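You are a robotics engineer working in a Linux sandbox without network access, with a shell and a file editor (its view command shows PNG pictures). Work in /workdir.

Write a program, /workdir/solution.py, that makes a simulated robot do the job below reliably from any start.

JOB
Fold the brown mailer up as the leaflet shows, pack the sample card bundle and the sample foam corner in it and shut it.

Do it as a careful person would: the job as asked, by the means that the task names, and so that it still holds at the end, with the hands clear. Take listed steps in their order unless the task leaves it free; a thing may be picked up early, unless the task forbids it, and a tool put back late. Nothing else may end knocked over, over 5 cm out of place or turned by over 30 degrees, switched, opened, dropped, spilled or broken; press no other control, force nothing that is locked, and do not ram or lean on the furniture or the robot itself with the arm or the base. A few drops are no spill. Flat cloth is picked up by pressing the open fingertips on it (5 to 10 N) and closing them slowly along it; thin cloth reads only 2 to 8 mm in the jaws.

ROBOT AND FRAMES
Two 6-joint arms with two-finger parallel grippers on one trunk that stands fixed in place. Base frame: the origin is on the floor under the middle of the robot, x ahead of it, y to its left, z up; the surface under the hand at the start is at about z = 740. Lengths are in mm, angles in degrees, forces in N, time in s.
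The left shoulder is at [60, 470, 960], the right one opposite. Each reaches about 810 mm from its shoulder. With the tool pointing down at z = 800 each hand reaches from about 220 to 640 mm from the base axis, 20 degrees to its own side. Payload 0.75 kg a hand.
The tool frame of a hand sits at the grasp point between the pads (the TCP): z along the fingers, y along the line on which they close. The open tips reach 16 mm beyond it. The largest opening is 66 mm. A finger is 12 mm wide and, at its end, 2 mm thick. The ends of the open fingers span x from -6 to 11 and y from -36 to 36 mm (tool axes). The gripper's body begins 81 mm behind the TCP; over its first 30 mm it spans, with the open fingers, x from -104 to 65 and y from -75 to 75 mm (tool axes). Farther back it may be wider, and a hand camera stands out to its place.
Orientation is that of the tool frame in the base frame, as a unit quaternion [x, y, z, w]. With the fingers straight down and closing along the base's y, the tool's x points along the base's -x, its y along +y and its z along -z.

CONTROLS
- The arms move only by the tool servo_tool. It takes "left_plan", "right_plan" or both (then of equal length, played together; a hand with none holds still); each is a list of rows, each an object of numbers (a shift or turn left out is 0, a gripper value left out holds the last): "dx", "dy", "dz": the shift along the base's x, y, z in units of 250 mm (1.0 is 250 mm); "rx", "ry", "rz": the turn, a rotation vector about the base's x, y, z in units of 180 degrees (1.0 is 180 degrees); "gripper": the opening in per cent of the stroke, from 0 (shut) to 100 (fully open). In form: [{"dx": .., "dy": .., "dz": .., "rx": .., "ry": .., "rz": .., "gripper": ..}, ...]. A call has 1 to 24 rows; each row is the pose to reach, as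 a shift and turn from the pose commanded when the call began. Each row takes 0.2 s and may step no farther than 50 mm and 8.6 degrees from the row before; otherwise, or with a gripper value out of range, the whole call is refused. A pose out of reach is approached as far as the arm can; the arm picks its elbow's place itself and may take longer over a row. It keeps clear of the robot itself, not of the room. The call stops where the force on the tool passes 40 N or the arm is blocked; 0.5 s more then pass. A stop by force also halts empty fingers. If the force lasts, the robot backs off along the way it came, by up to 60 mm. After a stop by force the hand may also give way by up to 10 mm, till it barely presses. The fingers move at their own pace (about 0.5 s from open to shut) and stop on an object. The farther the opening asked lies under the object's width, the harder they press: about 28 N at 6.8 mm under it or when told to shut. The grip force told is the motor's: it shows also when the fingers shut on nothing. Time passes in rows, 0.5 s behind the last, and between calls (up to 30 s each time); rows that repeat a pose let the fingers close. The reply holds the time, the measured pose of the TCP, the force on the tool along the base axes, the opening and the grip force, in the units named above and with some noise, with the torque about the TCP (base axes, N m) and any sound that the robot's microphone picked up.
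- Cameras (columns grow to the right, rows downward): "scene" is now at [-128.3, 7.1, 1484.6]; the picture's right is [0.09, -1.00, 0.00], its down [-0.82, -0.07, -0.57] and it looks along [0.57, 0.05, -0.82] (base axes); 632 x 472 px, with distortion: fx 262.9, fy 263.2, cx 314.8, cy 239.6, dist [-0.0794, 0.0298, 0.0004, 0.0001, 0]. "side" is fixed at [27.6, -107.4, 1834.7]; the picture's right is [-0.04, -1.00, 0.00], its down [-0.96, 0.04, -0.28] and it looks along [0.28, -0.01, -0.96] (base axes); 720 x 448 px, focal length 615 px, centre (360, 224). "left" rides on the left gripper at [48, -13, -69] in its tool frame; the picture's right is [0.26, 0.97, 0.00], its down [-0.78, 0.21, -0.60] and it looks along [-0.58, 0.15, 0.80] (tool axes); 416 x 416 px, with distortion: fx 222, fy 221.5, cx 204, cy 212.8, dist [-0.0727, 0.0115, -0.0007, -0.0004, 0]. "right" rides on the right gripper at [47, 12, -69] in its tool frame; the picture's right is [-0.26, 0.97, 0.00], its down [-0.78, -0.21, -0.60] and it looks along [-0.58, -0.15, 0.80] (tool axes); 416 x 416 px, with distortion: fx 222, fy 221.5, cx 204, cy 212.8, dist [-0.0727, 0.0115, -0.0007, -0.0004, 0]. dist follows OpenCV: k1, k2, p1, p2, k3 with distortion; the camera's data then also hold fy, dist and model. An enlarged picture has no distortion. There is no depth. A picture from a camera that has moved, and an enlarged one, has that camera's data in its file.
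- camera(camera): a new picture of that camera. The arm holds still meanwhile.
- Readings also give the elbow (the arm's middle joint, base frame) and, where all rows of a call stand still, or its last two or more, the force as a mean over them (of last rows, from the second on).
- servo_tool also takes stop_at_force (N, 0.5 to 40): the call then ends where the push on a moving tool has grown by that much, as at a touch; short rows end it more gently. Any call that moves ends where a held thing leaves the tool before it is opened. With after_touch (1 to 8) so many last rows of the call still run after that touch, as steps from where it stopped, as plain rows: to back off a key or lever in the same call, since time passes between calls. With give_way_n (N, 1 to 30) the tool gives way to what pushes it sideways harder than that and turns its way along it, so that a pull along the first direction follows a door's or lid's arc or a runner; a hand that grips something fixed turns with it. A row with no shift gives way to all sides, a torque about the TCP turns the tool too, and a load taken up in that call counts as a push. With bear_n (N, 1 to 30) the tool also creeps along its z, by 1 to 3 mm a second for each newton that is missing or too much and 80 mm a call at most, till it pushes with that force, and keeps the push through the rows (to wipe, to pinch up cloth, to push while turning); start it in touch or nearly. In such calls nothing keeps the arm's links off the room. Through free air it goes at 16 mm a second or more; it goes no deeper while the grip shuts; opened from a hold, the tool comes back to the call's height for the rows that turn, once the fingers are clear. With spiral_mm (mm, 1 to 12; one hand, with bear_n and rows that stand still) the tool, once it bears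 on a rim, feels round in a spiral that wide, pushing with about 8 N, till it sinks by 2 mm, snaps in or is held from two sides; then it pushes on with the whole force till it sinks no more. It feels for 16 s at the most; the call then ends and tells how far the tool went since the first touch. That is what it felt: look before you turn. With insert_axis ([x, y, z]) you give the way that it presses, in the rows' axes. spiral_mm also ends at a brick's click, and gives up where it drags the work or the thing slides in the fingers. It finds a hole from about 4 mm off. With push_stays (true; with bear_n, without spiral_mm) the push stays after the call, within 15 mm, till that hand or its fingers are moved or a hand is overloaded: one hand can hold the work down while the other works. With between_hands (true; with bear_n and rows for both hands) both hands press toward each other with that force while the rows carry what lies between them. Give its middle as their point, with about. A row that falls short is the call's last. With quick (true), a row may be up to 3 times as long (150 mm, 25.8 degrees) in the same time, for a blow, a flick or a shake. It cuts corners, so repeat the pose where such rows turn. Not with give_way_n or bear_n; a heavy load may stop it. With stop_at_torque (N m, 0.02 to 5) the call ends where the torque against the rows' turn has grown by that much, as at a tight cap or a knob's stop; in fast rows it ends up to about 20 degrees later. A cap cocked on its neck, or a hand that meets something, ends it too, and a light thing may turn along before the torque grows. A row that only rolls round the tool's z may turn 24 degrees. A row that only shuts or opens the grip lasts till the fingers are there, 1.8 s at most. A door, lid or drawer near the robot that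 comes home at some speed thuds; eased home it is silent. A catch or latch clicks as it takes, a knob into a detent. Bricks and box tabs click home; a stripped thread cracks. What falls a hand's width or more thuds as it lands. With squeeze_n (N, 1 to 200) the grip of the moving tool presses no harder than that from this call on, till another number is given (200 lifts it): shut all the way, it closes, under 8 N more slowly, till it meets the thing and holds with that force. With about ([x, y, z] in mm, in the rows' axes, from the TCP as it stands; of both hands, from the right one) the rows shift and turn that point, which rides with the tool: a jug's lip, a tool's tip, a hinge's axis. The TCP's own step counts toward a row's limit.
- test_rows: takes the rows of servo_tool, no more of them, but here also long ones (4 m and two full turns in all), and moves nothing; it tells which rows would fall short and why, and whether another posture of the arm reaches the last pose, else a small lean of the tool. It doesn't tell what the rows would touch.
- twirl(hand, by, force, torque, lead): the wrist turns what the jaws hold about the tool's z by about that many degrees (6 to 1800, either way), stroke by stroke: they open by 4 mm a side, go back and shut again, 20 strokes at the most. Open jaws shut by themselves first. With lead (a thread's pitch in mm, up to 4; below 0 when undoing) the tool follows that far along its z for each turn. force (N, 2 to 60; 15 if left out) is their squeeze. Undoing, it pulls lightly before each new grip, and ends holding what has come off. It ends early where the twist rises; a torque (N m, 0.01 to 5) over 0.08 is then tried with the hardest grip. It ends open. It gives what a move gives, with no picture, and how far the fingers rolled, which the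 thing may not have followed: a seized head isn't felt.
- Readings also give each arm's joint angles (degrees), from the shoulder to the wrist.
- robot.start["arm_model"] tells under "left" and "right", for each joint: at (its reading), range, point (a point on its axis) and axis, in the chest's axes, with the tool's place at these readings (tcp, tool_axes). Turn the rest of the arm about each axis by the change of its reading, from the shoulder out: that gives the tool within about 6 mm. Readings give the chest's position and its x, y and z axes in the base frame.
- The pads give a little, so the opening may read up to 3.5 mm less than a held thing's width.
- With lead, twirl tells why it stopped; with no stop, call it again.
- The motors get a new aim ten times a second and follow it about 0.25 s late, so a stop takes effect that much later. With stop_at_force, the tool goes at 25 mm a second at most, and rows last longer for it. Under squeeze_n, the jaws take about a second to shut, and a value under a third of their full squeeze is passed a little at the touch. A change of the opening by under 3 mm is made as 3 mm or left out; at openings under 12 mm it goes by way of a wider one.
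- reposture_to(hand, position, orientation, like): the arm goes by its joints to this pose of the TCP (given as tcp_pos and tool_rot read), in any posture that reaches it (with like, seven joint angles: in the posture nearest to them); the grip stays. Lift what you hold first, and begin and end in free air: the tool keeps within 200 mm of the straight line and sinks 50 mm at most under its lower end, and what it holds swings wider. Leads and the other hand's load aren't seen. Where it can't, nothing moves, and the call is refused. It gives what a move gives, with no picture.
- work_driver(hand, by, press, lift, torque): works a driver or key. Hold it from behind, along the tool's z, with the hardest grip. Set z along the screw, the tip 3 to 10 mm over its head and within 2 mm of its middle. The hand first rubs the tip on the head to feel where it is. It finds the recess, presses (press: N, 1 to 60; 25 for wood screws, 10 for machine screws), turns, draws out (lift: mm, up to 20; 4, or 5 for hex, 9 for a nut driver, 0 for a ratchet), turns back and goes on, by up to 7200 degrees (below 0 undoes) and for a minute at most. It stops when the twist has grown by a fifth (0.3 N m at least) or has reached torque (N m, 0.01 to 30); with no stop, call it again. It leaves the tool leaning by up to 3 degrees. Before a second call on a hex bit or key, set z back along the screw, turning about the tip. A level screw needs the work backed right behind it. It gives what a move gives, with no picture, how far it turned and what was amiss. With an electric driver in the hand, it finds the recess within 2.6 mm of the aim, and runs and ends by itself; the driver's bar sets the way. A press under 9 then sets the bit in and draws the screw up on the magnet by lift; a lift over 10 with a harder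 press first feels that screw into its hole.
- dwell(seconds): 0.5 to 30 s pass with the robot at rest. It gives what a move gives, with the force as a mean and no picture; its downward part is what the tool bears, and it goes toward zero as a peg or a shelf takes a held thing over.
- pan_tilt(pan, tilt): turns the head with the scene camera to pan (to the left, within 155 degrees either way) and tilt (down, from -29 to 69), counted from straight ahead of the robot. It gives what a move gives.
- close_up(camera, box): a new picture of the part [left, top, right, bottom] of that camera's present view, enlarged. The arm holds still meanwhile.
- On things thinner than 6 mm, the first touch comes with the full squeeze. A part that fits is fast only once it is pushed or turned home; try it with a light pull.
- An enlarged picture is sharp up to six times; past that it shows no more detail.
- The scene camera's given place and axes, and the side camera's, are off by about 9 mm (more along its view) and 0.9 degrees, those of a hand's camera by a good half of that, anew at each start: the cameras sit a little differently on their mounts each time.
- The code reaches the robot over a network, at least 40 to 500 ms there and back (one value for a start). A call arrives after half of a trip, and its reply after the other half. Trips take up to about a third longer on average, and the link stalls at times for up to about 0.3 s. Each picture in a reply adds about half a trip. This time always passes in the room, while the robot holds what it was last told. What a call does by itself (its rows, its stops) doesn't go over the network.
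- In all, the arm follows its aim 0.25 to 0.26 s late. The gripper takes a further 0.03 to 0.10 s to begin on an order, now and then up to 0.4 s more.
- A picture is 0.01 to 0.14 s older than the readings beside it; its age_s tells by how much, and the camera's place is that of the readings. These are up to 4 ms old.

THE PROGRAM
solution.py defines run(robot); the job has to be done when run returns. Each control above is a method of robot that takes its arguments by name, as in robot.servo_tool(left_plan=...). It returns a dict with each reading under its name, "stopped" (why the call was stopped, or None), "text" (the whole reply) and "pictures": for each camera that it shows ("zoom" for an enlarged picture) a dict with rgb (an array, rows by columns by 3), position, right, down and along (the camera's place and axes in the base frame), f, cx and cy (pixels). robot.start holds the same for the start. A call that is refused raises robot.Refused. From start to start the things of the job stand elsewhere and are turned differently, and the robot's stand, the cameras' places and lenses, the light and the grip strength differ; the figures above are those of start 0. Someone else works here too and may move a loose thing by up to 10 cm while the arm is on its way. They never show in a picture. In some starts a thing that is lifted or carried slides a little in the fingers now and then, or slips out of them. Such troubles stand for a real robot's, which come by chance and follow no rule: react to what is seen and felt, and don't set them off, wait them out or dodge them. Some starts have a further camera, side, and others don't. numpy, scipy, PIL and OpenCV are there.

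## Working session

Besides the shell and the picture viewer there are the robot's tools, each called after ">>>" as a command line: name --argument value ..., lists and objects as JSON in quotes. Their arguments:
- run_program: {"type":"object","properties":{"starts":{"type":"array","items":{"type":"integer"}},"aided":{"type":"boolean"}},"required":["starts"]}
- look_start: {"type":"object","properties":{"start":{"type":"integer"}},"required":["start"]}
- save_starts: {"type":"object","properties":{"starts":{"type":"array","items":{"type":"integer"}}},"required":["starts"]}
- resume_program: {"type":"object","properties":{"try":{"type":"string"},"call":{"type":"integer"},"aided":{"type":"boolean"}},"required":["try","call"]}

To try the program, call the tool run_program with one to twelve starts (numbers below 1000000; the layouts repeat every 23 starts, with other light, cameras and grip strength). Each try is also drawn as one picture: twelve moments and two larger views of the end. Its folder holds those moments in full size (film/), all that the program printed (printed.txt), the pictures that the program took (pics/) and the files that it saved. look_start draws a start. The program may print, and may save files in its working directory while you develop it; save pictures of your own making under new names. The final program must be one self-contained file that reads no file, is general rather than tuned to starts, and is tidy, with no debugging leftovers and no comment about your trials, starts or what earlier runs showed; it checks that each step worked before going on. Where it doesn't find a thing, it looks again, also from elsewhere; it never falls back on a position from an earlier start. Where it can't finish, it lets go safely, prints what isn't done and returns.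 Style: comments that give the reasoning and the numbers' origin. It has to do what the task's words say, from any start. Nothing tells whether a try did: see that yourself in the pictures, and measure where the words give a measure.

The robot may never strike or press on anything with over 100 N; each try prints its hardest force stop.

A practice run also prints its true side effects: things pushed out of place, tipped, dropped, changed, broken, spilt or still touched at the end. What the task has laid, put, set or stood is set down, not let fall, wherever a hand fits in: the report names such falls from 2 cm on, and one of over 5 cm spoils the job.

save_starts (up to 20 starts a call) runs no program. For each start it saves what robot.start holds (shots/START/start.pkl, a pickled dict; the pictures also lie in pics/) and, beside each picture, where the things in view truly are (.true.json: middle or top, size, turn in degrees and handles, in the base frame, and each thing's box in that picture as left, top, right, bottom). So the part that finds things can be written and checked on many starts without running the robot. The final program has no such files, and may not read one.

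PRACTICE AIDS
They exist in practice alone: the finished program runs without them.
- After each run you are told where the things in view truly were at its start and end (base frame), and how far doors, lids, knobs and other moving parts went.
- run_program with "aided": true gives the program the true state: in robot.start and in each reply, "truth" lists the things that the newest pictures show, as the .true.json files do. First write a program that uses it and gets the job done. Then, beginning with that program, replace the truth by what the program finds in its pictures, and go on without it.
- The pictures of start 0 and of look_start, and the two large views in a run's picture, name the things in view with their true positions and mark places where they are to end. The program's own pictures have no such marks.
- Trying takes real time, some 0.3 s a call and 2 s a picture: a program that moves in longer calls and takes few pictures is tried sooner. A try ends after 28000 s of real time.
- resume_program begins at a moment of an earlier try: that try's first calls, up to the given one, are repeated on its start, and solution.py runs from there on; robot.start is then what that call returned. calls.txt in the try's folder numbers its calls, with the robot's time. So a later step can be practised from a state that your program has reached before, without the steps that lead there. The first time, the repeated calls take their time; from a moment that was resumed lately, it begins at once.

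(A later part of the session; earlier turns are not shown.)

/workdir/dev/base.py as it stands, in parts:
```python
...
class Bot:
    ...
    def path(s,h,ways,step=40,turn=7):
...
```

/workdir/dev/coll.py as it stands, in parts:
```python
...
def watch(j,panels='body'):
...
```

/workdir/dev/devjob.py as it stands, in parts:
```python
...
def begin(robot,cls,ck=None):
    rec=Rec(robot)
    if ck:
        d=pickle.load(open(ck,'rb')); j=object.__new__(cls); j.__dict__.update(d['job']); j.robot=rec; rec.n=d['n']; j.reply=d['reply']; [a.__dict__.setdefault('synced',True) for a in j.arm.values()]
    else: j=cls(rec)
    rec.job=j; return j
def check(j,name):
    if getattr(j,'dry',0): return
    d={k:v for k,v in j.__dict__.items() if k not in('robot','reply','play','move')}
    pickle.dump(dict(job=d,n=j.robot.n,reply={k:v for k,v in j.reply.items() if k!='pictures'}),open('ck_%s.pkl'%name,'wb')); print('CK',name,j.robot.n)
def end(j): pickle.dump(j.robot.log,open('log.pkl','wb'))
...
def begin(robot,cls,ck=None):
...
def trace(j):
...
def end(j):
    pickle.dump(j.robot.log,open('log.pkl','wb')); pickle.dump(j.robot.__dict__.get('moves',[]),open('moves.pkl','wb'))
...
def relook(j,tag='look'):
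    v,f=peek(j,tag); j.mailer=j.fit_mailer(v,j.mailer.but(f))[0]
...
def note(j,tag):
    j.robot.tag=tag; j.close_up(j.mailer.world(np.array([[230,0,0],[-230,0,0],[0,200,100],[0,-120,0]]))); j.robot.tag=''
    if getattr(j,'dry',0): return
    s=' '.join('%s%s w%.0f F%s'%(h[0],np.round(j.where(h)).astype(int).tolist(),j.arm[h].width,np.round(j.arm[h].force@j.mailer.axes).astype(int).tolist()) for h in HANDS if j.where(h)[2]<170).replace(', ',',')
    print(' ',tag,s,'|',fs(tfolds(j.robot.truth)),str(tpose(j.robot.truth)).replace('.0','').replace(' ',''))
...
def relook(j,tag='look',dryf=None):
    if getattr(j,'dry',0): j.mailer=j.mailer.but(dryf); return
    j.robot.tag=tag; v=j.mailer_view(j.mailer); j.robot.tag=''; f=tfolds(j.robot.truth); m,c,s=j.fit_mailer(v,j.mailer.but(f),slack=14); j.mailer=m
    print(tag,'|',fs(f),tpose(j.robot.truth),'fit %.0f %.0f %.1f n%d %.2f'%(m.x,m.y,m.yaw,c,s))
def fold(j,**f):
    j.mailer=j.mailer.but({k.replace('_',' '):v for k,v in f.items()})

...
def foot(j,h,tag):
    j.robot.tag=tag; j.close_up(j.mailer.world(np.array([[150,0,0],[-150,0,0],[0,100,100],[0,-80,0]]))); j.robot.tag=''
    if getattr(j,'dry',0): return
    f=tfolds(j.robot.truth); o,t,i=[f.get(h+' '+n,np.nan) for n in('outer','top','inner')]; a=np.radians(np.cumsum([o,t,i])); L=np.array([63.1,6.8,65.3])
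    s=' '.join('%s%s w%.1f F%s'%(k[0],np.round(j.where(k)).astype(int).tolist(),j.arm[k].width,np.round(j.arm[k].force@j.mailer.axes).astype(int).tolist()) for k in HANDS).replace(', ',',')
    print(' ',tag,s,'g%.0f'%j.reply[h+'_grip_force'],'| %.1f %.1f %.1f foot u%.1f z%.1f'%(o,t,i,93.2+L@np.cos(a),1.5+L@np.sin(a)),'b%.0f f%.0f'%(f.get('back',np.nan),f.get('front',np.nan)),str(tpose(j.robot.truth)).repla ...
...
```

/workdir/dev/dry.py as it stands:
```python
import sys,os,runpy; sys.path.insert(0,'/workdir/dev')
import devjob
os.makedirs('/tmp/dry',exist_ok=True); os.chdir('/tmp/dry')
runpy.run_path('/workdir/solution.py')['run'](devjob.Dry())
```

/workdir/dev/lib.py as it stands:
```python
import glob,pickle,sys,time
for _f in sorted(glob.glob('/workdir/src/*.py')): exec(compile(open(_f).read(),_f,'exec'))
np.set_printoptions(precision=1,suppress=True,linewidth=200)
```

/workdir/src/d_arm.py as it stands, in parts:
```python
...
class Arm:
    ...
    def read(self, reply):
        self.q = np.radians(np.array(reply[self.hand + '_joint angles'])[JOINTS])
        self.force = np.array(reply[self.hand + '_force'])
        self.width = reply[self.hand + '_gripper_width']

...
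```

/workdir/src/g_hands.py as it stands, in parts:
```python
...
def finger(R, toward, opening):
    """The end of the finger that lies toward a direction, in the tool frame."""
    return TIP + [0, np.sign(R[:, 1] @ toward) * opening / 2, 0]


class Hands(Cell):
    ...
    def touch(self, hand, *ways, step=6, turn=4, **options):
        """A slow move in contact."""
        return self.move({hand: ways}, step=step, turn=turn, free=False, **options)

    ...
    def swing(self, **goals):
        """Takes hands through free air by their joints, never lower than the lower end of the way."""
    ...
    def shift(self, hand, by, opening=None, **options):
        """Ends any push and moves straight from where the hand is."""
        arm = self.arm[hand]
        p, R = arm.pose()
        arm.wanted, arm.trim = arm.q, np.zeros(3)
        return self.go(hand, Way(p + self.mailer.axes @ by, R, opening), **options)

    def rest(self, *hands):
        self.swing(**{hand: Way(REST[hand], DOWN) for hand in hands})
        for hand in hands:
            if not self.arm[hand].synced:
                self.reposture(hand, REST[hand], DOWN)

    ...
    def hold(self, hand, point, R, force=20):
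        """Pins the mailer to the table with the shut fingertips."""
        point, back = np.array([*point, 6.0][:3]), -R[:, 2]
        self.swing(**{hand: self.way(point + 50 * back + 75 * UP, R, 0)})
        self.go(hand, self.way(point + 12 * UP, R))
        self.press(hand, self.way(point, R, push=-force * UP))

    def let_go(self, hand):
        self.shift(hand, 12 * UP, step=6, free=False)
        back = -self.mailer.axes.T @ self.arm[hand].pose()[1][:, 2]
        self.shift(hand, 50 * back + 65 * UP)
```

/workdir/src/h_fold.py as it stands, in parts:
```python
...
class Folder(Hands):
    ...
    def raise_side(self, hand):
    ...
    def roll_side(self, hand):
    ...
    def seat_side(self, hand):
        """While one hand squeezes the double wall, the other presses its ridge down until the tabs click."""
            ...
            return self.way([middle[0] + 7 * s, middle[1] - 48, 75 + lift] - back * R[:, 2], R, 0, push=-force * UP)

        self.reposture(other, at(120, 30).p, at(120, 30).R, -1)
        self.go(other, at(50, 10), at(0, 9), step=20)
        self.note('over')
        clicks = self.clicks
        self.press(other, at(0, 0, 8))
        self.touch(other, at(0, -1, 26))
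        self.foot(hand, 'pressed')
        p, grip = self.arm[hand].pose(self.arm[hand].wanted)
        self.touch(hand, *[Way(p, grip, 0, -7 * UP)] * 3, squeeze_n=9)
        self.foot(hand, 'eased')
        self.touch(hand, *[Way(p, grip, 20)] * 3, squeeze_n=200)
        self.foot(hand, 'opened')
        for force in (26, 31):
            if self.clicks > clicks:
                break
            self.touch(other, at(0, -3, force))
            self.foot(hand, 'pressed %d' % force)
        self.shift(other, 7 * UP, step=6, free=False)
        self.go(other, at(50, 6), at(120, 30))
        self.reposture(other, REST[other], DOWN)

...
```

```bash
cd /workdir; python3 - <<'E'
s=open('src/h_fold.py').read()
s=s.replace("""        self.foot(hand, 'pressed')
""","").replace("""        self.touch(hand, *[Way(p, grip, 20)] * 3, squeeze_n=200)
        self.foot(hand, 'opened')
""","""        self.touch(hand, *[Way(p, grip, 20)] * 3, squeeze_n=200)
""")
s+='''
    def hold_wall(self, hand, u, Y, force):
        """Bears on the top strip of a finished side wall, u mm out from the middle."""
        s = SIDE[hand]
        self.hold(hand, (s * u, Y, 67), aim([-1.1 * s, 0.25, -1], [0, -1, 0]), force)

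    def fold_wing(self, hand):
        """One finger sweeps the wing round while the other stays behind the lid; then they pinch the two flat."""
        s = SIDE[hand]
        R = aim([-s, 0, -1], [s, 0, 0])

        def at(angle, radius, opening, z=108):
            a = np.radians(angle)
            return self.way([s * (82 + radius * np.cos(a)), HALF_Y - radius * np.sin(a), z], R, opening, finger(R, [0, -1, 0], opening))

        self.swing(**{hand: at(-10, 130, 0, 200)})
        self.go(hand, at(-20, 75, 0, 125), at(-25, 48, 0))
        self.touch(hand, at(0, 44, 0), at(30, 46, 28), at(60, 46, 52), step=9)
        self.note('60')
        self.touch(hand, at(85, 44, 60), at(110, 42, 58), at(132, 42, 50), step=9)
        self.note('132')
        self.touch(hand, at(155, 40, 26), at(175, 40, 0), at(175, 40, 0), at(175, 40, 0), step=9)
        self.note('pinched')
        self.touch(hand, at(150, 42, 32), at(120, 50, 60), at(85, 56, 66), step=14)
        self.go(hand, at(30, 110, 66, 170))
'''
open('src/h_fold.py','w').write(s)
E
cat > solution.py <<'E'
import sys; sys.path.insert(0,'/workdir/dev')
from devjob import *
from coll import *
def run(robot):
    j=begin(robot,Folder,'/workdir/runs/076_start12/ck_rlatched.pkl')
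    try:
        trace(j)
        j.hold_wall('right',82,-10,24); j.foot('right','home'); j.let_go('right')
        j.hold('right',(46,2),aim([-0.22,0.28,-1],[0,1,0]),24)
        j.note=lambda t:0
        j.raise_side('left'); fold(j,left_outer=50)
        j.roll_side('left'); fold(j,left_outer=90,left_top=60,left_inner=120)
        j.shift('right',[4,0,14],step=6,free=False); j.shift('right',[25,-15,75]); j.shift('right',[60,-40,20]); j.foot('left','free')
        j.seat_side('left'); del j.note
        j.shift('left',[0,0,0],66); j.shift('left',[0,-20,90]); j.rest(*HANDS)
        fold(j,left_outer=90,left_top=90,left_inner=90,left_back_ear=90,back=90,front=90)
        relook(j)
        j.hold_wall('left',82,-10,24); j.foot('left','home'); j.let_go('left'); j.rest('left'); relook(j); check(j,'latched')
        if getattr(j,'dry',0): watch(j)
        j.hold_wall('left',86,-10,20)
        j.fold_wing('right'); j.rest('right'); j.note('rest'); j.let_go('left'); j.rest('left'); relook(j,dryf={'right wing':95})
        j.hold_wall('right',88,-20,20)
        j.fold_wing('left'); j.rest('left'); j.let_go('right'); j.rest('right'); relook(j); check(j,'wings')
    except Failed as e: print('FAILED',e)
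    finally: end(j)
E
python3 dev/dry.py 2>&1 | tail -30
```

```text
   ! fold_wing:276 swing:44 r leaflet=-12(rail);
   ! fold_wing:277 go:22 r leaflet=-50(rail);
   ! fold_wing:278 touch:26 r leaflet=-39(rail);
   ! fold_wing:280 touch:26 r leaflet=-7(rail); r cam:right wing=2;
   ! fold_wing:282 touch:26 r leaflet=-8(rail); r cam:right wing=-1;
   ! fold_wing:284 touch:26 r leaflet=-7(rail); r cam:right wing=1;
   ! fold_wing:285 go:22 r leaflet=4(rail);
   ! fold_wing:280 touch:26 l cam:left wing=2;
   ! fold_wing:282 touch:26 l cam:left wing=-1;
   ! fold_wing:284 touch:26 l cam:left wing=1;
```

```bash
cd /workdir; ls; wc -l src/*.py dev/*.py; cat solution.py
```

```text
dev
mont.py
pics
runs
shots
solution.py
src
start0
v
    51 src/a_geom.py
    79 src/b_model.py
   156 src/c_vision.py
   237 src/d_arm.py
    45 src/e_find.py
   132 src/f_cell.py
    84 src/g_hands.py
   285 src/h_fold.py
    17 dev/an1.py
    74 dev/base.py
    82 dev/coll.py
    12 dev/crop.py
    90 dev/ctl.py
   131 dev/devjob.py
     4 dev/dry.py
     9 dev/h1.py
    13 dev/h2.py
    26 dev/h3.py
    26 dev/h4.py
    20 dev/h5.py
    35 dev/h6.py
    11 dev/h7.py
    36 dev/hs.py
    27 dev/kin.py
    11 dev/lagchk.py
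     6 dev/lay.py
     3 dev/lib.py
     7 dev/mv.py
    10 dev/q.py
    18 dev/rect.py
    38 dev/s1.py
     6 dev/s2.py
    12 dev/s3.py
     2 dev/s4.py
     5 dev/s5.py
    76 dev/see.py
    13 dev/show.py
   103 dev/sim.py
    18 dev/t1.py
    12 dev/t10.py
    29 dev/t2.py
    11 dev/t20.py
    14 dev/t3.py
    35 dev/t4.py
    18 dev/t5.py
     5 dev/t6.py
    12 dev/t7.py
    14 dev/t8.py
    12 dev/t9.py
    12 dev/tops.py
    12 dev/vis.py
  2196 total
import sys; sys.path.insert(0,'/workdir/dev')
from devjob import *
from coll import *
def run(robot):
    j=begin(robot,Folder,'/workdir/runs/076_start12/ck_rlatched.pkl')
    try:
        trace(j)
        j.hold_wall('right',82,-10,24); j.foot('right','home'); j.let_go('right')
        j.hold('right',(46,2),aim([-0.22,0.28,-1],[0,1,0]),24)
        j.note=lambda t:0
        j.raise_side('left'); fold(j,left_outer=50)
        j.roll_side('left'); fold(j,left_outer=90,left_top=60,left_inner=120)
        j.shift('right',[4,0,14],step=6,free=False); j.shift('right',[25,-15,75]); j.shift('right',[60,-40,20]); j.foot('left','free')
        j.seat_side('left'); del j.note
        j.shift('left',[0,0,0],66); j.shift('left',[0,-20,90]); j.rest(*HANDS)
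        fold(j,left_outer=90,left_top=90,left_inner=90,left_back_ear=90,back=90,front=90)
        relook(j)
        j.hold_wall('left',82,-10,24); j.foot('left','home'); j.let_go('left'); j.rest('left'); relook(j); check(j,'latched')
        if getattr(j,'dry',0): watch(j)
        j.hold_wall('left',86,-10,20)
        j.fold_wing('right'); j.rest('right'); j.note('rest'); j.let_go('left'); j.rest('left'); relook(j,dryf={'right wing':95})
        j.hold_wall('right',88,-20,20)
        j.fold_wing('left'); j.rest('left'); j.let_go('right'); j.rest('right'); relook(j); check(j,'wings')
    except Failed as e: print('FAILED',e)
    finally: end(j)
```

```bash
cd /workdir; cat src/a_geom.py src/b_model.py src/d_arm.py
```

```text
import re

import cv2
import numpy as np
from scipy.optimize import least_squares
from scipy.spatial.transform import Rotation

HANDS = ('left', 'right')
SIDE = {'left': -1, 'right': 1}      # sign of the mailer's X on that hand's side
OTHER = {'left': 'right', 'right': 'left'}
# All work is done in the base frame lowered onto the table top.
TABLE = np.array([0.0, 0.0, 740.0])


class Failed(Exception):
    """A step could not be done; the text says which."""


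def unit(v):
    v = np.asarray(v, float)
    return v / np.linalg.norm(v)


def spin(vector):
    """Rotation matrix of a rotation vector in radians."""
    return cv2.Rodrigues(np.asarray(vector, float))[0]


def rot(axis, degrees):
    return spin(unit(axis) * np.radians(degrees))


def turn_between(R0, R1):
    return Rotation.from_matrix(R1 @ R0.T).as_rotvec()


def yawed(degrees):
    return rot([0, 0, 1], degrees)


def aim(fingers, camera):
    """Tool orientation with the fingers along one direction and the camera side (+x) toward another."""
    z = unit(fingers)
    y = unit(np.cross(z, camera))
    return np.c_[np.cross(y, z), y, z]


def wrap(degrees, period=360):
    return (degrees + period / 2) % period - period / 2


# ---------------------------------------------------------------- the mailer
# Mailer frame: origin under the middle of the base, X along it to the right, Y toward the lid.
BOARD = 3.0
HALF_X, HALF_Y = 93.2, 56.6          # creases of the side walls and of the front and back wall


def make_panels():
    """The flat blank's panels: parent, crease and outline in mm; 'cut' lists the free edges."""
    panels = {}

    def add(name, parent, crease, outward, outline, cut):
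        panels[name] = dict(parent=parent, crease=np.array([*crease, BOARD / 2]),
                            axis=np.cross([*outward, 0], [0, 0, 1.0]), outline=np.array(outline, float), cut=cut)

    def arc(x, y, r, first, last, n):
        return [(x + r * np.cos(a), y + r * np.sin(a)) for a in np.radians(np.linspace(first, last, n))]

    add('base', None, (0, 0), (1, 0), [(-93.2, -56.6), (93.2, -56.6), (93.2, 56.6), (-93.2, 56.6)], [])
    add('front', 'base', (0, -56.6), (0, -1),
        [(-90, -56.6), (-90, -119)] + arc(0, -119, 11, 180, 0, 5) + [(90, -119), (90, -56.6)], range(1, 7))
    add('back', 'base', (0, 56.6), (0, 1), [(90, 56.6), (90, 119.5), (-90, 119.5), (-90, 56.6)], [])
    add('lid', 'back', (0, 119.5), (0, 1), [(82, 119.5), (82, 229), (-82, 229), (-82, 119.5)], [])
    add('flap', 'lid', (0, 229), (0, 1),
        [(78, 229)] + arc(58, 267, 20, 0, 90, 4) + arc(-58, 267, 20, 90, 180, 4) + [(-78, 229)], range(9))
    for hand, s in SIDE.items():
        def add_side(name, parent, x, outline, cut):
            add(f'{hand} {name}', parent, (s * x, 0), (s, 0), [(s * a, b) for a, b in outline], cut)

        add_side('outer', 'base', 93.2, [(93.2, -58), (156.3, -58), (156.3, 58), (93.2, 58)], [0, 2])
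        add_side('top', f'{hand} outer', 156.3, [(156.3, -54), (163.1, -54), (163.1, 54), (156.3, 54)], [])
        add_side('inner', f'{hand} top', 163.1,
                 [(163.1, -54)] + [(225.4, y) for y in (-51, -42, -18, 18, 42, 51)] + [(163.1, 54)], [0, 1, 3, 5, 6])
        for t, wall in ((-1, 'front'), (1, 'back')):
            add_side(f'{wall} ear', wall, 90,
                     [(90, t * 59.5), (143, t * 59.5), (143, t * 101), (118, t * 115), (90, t * 117)], range(4))
        add_side('wing', 'lid', 82,
                 [(82, 121.5), (100, 126), (116, 136), (129, 151), (137, 168), (137, 203), (82, 223)], range(6))
    return panels


PANELS = make_panels()


class Mailer:
    """Where the mailer lies and how far each crease is folded (degrees, inward)."""

    def __init__(self, x, y, yaw, folds=None):
        self.x, self.y, self.yaw = x, y, yaw
        self.folds = {name: 0.0 for name in PANELS if name != 'base'} | (folds or {})

    def but(self, folds=None):
        return Mailer(self.x, self.y, self.yaw, self.folds | (folds or {}))

    @property
    def axes(self):
        return yawed(self.yaw)

    def world(self, point):
        return np.asarray(point, float) @ self.axes.T + [self.x, self.y, 0]

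    def local(self, point):
        return (np.asarray(point, float) - [self.x, self.y, 0]) @ self.axes

    def placed(self):
        """For each panel the rotation and shift that carry it from the flat blank into the room."""
        out = {'base': (self.axes, np.array([self.x, self.y, 0.0]))}
        for name, fold in self.folds.items():
            panel = PANELS[name]
            R, t = out[panel['parent']]
            Q = spin(panel['axis'] * np.radians(fold))
            out[name] = (R @ Q, t + R @ (panel['crease'] - Q @ panel['crease']))
        return out

    def on(self, name, x, y):
        """Mailer-frame place of the point of a panel that lies at x, y in the flat blank."""
        R, t = self.placed()[name]
        return self.local(R @ [x, y, BOARD / 2] + t)


# ---------------------------------------------------------------- the arms
JOINTS = [0, 1, 3, 4, 5, 6]          # the third of the seven readings is a fixed joint
OPEN = 66.0
TIP = np.array([2.5, 0.0, 16.0])     # middle between the finger ends, in the tool frame
# The soft joints: degrees of give for each N m, and the usual size of three causes of lag with how much they vary:
# a constant, a sag for each N m of gravity, and friction (which at the shoulder grows with the load).
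GIVE = np.radians([0.75, 0.26, 0.27, 0.7, 0.55, 0.7])
USUAL_LAG = np.radians([[0, 0, 0.25], [0.35, 0.09, 0.6], [0, 0.19, 0.55], [0, 0.4, 0.23], [0, 0.3, 0.25], [0, 0, 0.38]])
LAG_SPREAD = np.radians([0.3, 0.05, 0.12])
LAG_NOISE = np.radians(0.25)


class Way:
    """A pose of the TCP to pass through, the opening (None keeps it) and the force to exert there."""

    def __init__(self, p, R, opening=None, push=(0, 0, 0)):
        self.p, self.R, self.opening, self.push = np.asarray(p, float), R, opening, np.asarray(push, float)


class Arm:
    """One arm's kinematics, the errors of its readings, and how its soft joints lag behind their command."""

    def __init__(self, hand, start):
        model, chest = start['arm_model'][hand], np.array(start['chest position']) - TABLE
        self.hand = hand
        self.rest = np.radians(np.array(model['at'])[JOINTS])
        self.limits = np.radians(np.array(model['range'])[JOINTS])
        self.points = np.array(model['point'])[JOINTS] + chest
        self.axes = np.array([unit(a) for a in np.array(model['axis'])[JOINTS]])
        self.tcp = np.array(model['tcp']) + chest
        self.tool = Rotation.from_matrix(np.array(model['tool_axes']).T).as_matrix()
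        self.errors = np.zeros(18)       # joint zeros; shift and turn of the arm's foot; the same of its camera
        self.lag_terms, self.lag_doubt = USUAL_LAG.copy(), np.array([np.diag(LAG_SPREAD ** 2)] * 6)
        self.read(start)
        self.wanted, self.command, self.heading = self.q, self.q, np.zeros(6)
        self.opening, self.push, self.synced = OPEN, np.zeros(3), False
        self.trim = np.zeros(3)          # a local correction of the aim

    def read(self, reply):
        self.q = np.radians(np.array(reply[self.hand + '_joint angles'])[JOINTS])
        self.force = np.array(reply[self.hand + '_force'])
        self.width = reply[self.hand + '_gripper_width']

    def chain(self, q):
        """TCP, tool axes, joint places and joint axes as the robot itself reckons them."""
        R, t, points, axes = np.eye(3), np.zeros(3), [], []
        for point, axis, angle in zip(self.points, self.axes, q - self.rest):
            points.append(R @ point + t)
            axes.append(R @ axis)
            Q = spin(axis * angle)
            R, t = R @ Q, t + R @ (point - Q @ point)
        return R @ self.tcp + t, R @ self.tool, np.array(points), np.array(axes)

    def pose(self, q=None, errors=None):
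        """The true TCP and tool axes at these joint readings."""
        errors = self.errors if errors is None else errors
        p, R = self.chain((self.q if q is None else q) + errors[:6])[:2]
        Q = spin(errors[9:12])
        return self.points[1] + errors[6:9] + Q @ (p - self.points[1]), Q @ R

    def solve(self, p, R, q, limited=True):
        """Joint readings near q for a true pose, or None where it is out of reach."""
        for _ in range(40):
            p1, R1 = self.pose(q)
            miss = np.r_[p - p1, 200 * turn_between(R1, R)]      # 200 mm: from the wrist to the TCP
            if np.abs(miss).max() < 0.05:
                return q if not limited or ((q > self.limits[:, 0]) & (q < self.limits[:, 1])).all() else None
            tcp, _, points, axes = self.chain(q + self.errors[:6])
            J = np.r_[np.cross(axes, tcp - points).T, 200 * axes.T]
            step = np.linalg.solve(J.T @ J + 4 * np.eye(6), J.T @ miss)
            q = q + step * min(1, 0.4 / np.abs(step).max())
        return None

    def posture(self, p, R, bend=1):
        """The posture for a pose: elbow up, and the wrist bent downward (1) or upward (-1)."""
        away = p - self.points[0]
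        waist = np.arctan2(away[1], away[0]) * np.sign(self.axes[0, 2])
        q = self.solve(p, R, np.r_[waist, np.radians([10, 100, 0, 70, 0])], limited=False)
        if q is None:
            return None
        if wrap(q[4], 2 * np.pi) * bend < 0:
            q = q * [1, 1, 1, 1, -1, 1] + [0, 0, 0, np.pi, 0, np.pi]
        return self.solve(p, R, wrap(q, 2 * np.pi))

    def load(self, q):
        """Gravity's torque on the joints, from rough link masses (kg); only its change with posture matters."""
        p, R, points, axes = self.chain(q)
        masses = ((0.8, 1, 0.3 * points[1] + 0.7 * points[2]), (0.55, 2, 0.4 * points[2] + 0.6 * points[3]),
                  (0.4, 3, 0.4 * points[3] + 0.6 * points[4]), (0.85, 5, p - 110 * R[:, 2]))
        torque = np.zeros(6)
        for mass, last, centre in masses:
            torque[:last + 1] += mass * (axes * np.cross(centre - points, [0, 0, -0.00981])).sum(1)[:last + 1]
        return torque

    def lag_causes(self, q, heading):
        load = self.load(q)
        return np.c_[np.ones(6), load, -heading * np.array([1, 0.08 + 0.142 * abs(load[1]), 1, 1, 1, 1])]

    def lag(self, q, heading):
        """Reading minus command in free air, for joints that last moved in the given senses."""
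        return (self.lag_terms * self.lag_causes(q, heading)).sum(1)

    def learn(self, joints):
        """Refines the lag terms of these joints with the lag now read (a Kalman update)."""
        causes, surprise = self.lag_causes(self.q, self.heading), self.q - self.command - self.lag(self.q, self.heading)
        for k in np.flatnonzero(joints):
            gain = self.lag_doubt[k] @ causes[k] / (causes[k] @ self.lag_doubt[k] @ causes[k] + LAG_NOISE ** 2)
            self.lag_terms[k] += gain * np.clip(surprise[k], -3 * LAG_NOISE, 3 * LAG_NOISE)
            self.lag_doubt[k] -= np.outer(gain, causes[k] @ self.lag_doubt[k])

    def lead(self, q, push):
        """How far the joints must be commanded beyond q for the fingertips to exert a force."""
        p, R, points, axes = self.chain(q)
        return GIVE * (np.cross(axes, p + R @ TIP - points) @ push) / 1000


def between(pose0, pose1, step, turn, least=1):
    """Evenly spaced poses after pose0 up to pose1, at most step mm and turn degrees apart."""
    (p0, R0), (p1, R1) = pose0, pose1
    v = turn_between(R0, R1)
    n = int(max(1, least, np.ceil(np.linalg.norm(p1 - p0) / step), np.ceil(np.degrees(np.linalg.norm(v)) / turn)))
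    return [(p0 + (p1 - p0) * i / n, spin(v * i / n) @ R0) for i in range(1, n + 1)]


class Arms:
    """Moves both arms along true poses; each joint is commanded ahead by its sag and friction."""

    def __init__(self, robot):
        self.robot = robot
        self.arm = {hand: Arm(hand, robot.start) for hand in HANDS}
        self.reply = robot.start

    clicks = 0

    def take(self, reply):
        self.reply = reply
        self.clicks += str(reply.get('heard', '')).count('click')
        for arm in self.arm.values():
            arm.read(reply)
        return reply

    def reposture(self, hand, p, R, bend=1):
        """Goes to a pose by the robot's own joint move; after this the command is known in absolute terms."""
        arm = self.arm[hand]
        q = arm.posture(p, R, bend)
        if q is None:
            raise Failed(f'the {hand} arm does not reach {np.round(p + TABLE)}')
        command = q - arm.lag(q, 0)
        p, R = arm.chain(command)[:2]
        self.take(self.robot.reposture_to(hand=hand, position=(p + TABLE).tolist(), orientation=Rotation.from_matrix(R).as_quat().tolist(),
                                          like=np.insert(np.degrees(command), 2, 0).tolist()))
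        arm.command, arm.wanted, arm.push, arm.trim, arm.synced = command, q, np.zeros(3), np.zeros(3), True

    def rows(self, commands):
        """Rows for the first commands, as many as one call takes, and how many commands are done after each."""
        plans, done = {hand: [] for hand in commands}, []
        begin = last = {hand: self.arm[hand].chain(self.arm[hand].command)[:2] for hand in commands}
        for i in range(max(map(len, commands.values()))):
            now = {hand: path[min(i, len(path) - 1)] for hand, path in commands.items()}
            poses = {hand: self.arm[hand].chain(q)[:2] for hand, (q, _) in now.items()}
            steps = {hand: between(last[hand], poses[hand], 49, 8.5) for hand in commands}
            count = max(map(len, steps.values()))
            if len(done) + count > 24:
                break
            for hand, (p0, R0) in begin.items():
                for p, R in steps[hand] + steps[hand][-1:] * (count - len(steps[hand])):
                    values = np.r_[(p - p0) / 250, turn_between(R0, R) / np.pi]
                    plans[hand].append(dict(zip(('dx', 'dy', 'dz', 'rx', 'ry', 'rz'), values.tolist())))
                    if now[hand][1] is not None:
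                        plans[hand][-1]['gripper'] = float(100 * now[hand][1] / OPEN)
            done += [i] * (count - 1) + [i + 1]
            last = poses
        return {hand + '_plan': plan for hand, plan in plans.items()}, done

    def play(self, commands, carrying=False, **options):
        """Sends lists of (joint command, opening); returns False if the robot was stopped on the way."""
        moving = list(commands)
        while True:
            plans, done = self.rows(commands)
            stopped = self.take(self.robot.servo_tool(**plans, **options))['stopped']
            row = re.search(r'row (\d+)', stopped or '')
            count = max(1, done[min(int(row[1]), len(done)) - 1] if row else done[-1])
            for hand, path in commands.items():
                arm = self.arm[hand]
                arm.command = path[:count][-1][0]
                arm.opening = next((g for _, g in path[:count][::-1] if g is not None), arm.opening)
            if not stopped and count >= max(map(len, commands.values())):
                return True
            commands = {hand: path[count:] or path[-1:] for hand, path in commands.items()}
            if not stopped:
                continue
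            # A stop resets the commands of both arms, so a hand that holds still has to take up its push again.
            still = {hand: [(arm.command, None)] * 2 for hand, arm in self.arm.items() if hand not in moving}
            for arm in self.arm.values():
                arm.command, arm.synced = arm.q - arm.lag(arm.q, 0), False
            commands |= still
            # A panel that slides along the fingers is also reported as a lost load; that is no reason to stop.
            if carrying or 'left the tool' not in stopped:
                for hand in moving:
                    self.arm[hand].wanted, self.arm[hand].push = self.arm[hand].q, np.zeros(3)
                if still:
                    self.play(still)
                return False

    def move(self, ways, step=40, turn=7, free=True, steady=False, **options):
        """Moves hands through lists of Ways, in rows of step mm and turn degrees; free says that nothing is touched."""
        commands, ends = {}, {}
        for hand, way in ways.items():
            arm, commands[hand] = self.arm[hand], []
            q, heading, push, run = arm.wanted, arm.heading, arm.push, np.zeros(6)
            last, goal = arm.pose(q), q + arm.lead(q, push)
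            for point in way:
                p, next_push = point.p + arm.trim, point.push
                # A push grows by 4 N a row at most, so that the lagging arm lands softly.
                poses = between(last, (p, point.R), step, turn, np.ceil(np.abs(next_push - push).max() / 4))
                for pose, force in zip(poses, np.linspace(push, next_push, len(poses) + 1)[1:]):
                    q = arm.solve(*pose, q)
                    if q is None:
                        raise Failed(f'the {hand} arm does not reach {np.round(pose[0] + TABLE)}')
                    change = q + arm.lead(q, force) - goal
                    goal = goal + change
                    heading = heading if steady else np.clip(heading + change / np.radians(0.08), -1, 1)
                    run = np.where(run * change >= 0, run, 0) + change
                    commands[hand].append((goal - arm.lag(q, heading), point.opening))
                last, push = (p, point.R), next_push
            ends[hand] = q, heading, push, run
        if not self.play(commands, **options):
            return False
        for hand, (q, heading, push, run) in ends.items():
            arm = self.arm[hand]
            arm.wanted, arm.heading, arm.push = q, heading, push
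            if free and arm.synced and not push.any():
                # Only a joint that has run clear of its sticking range tells anything about its lag.
                arm.learn(np.abs(run) > np.radians(0.7))
        return True
```

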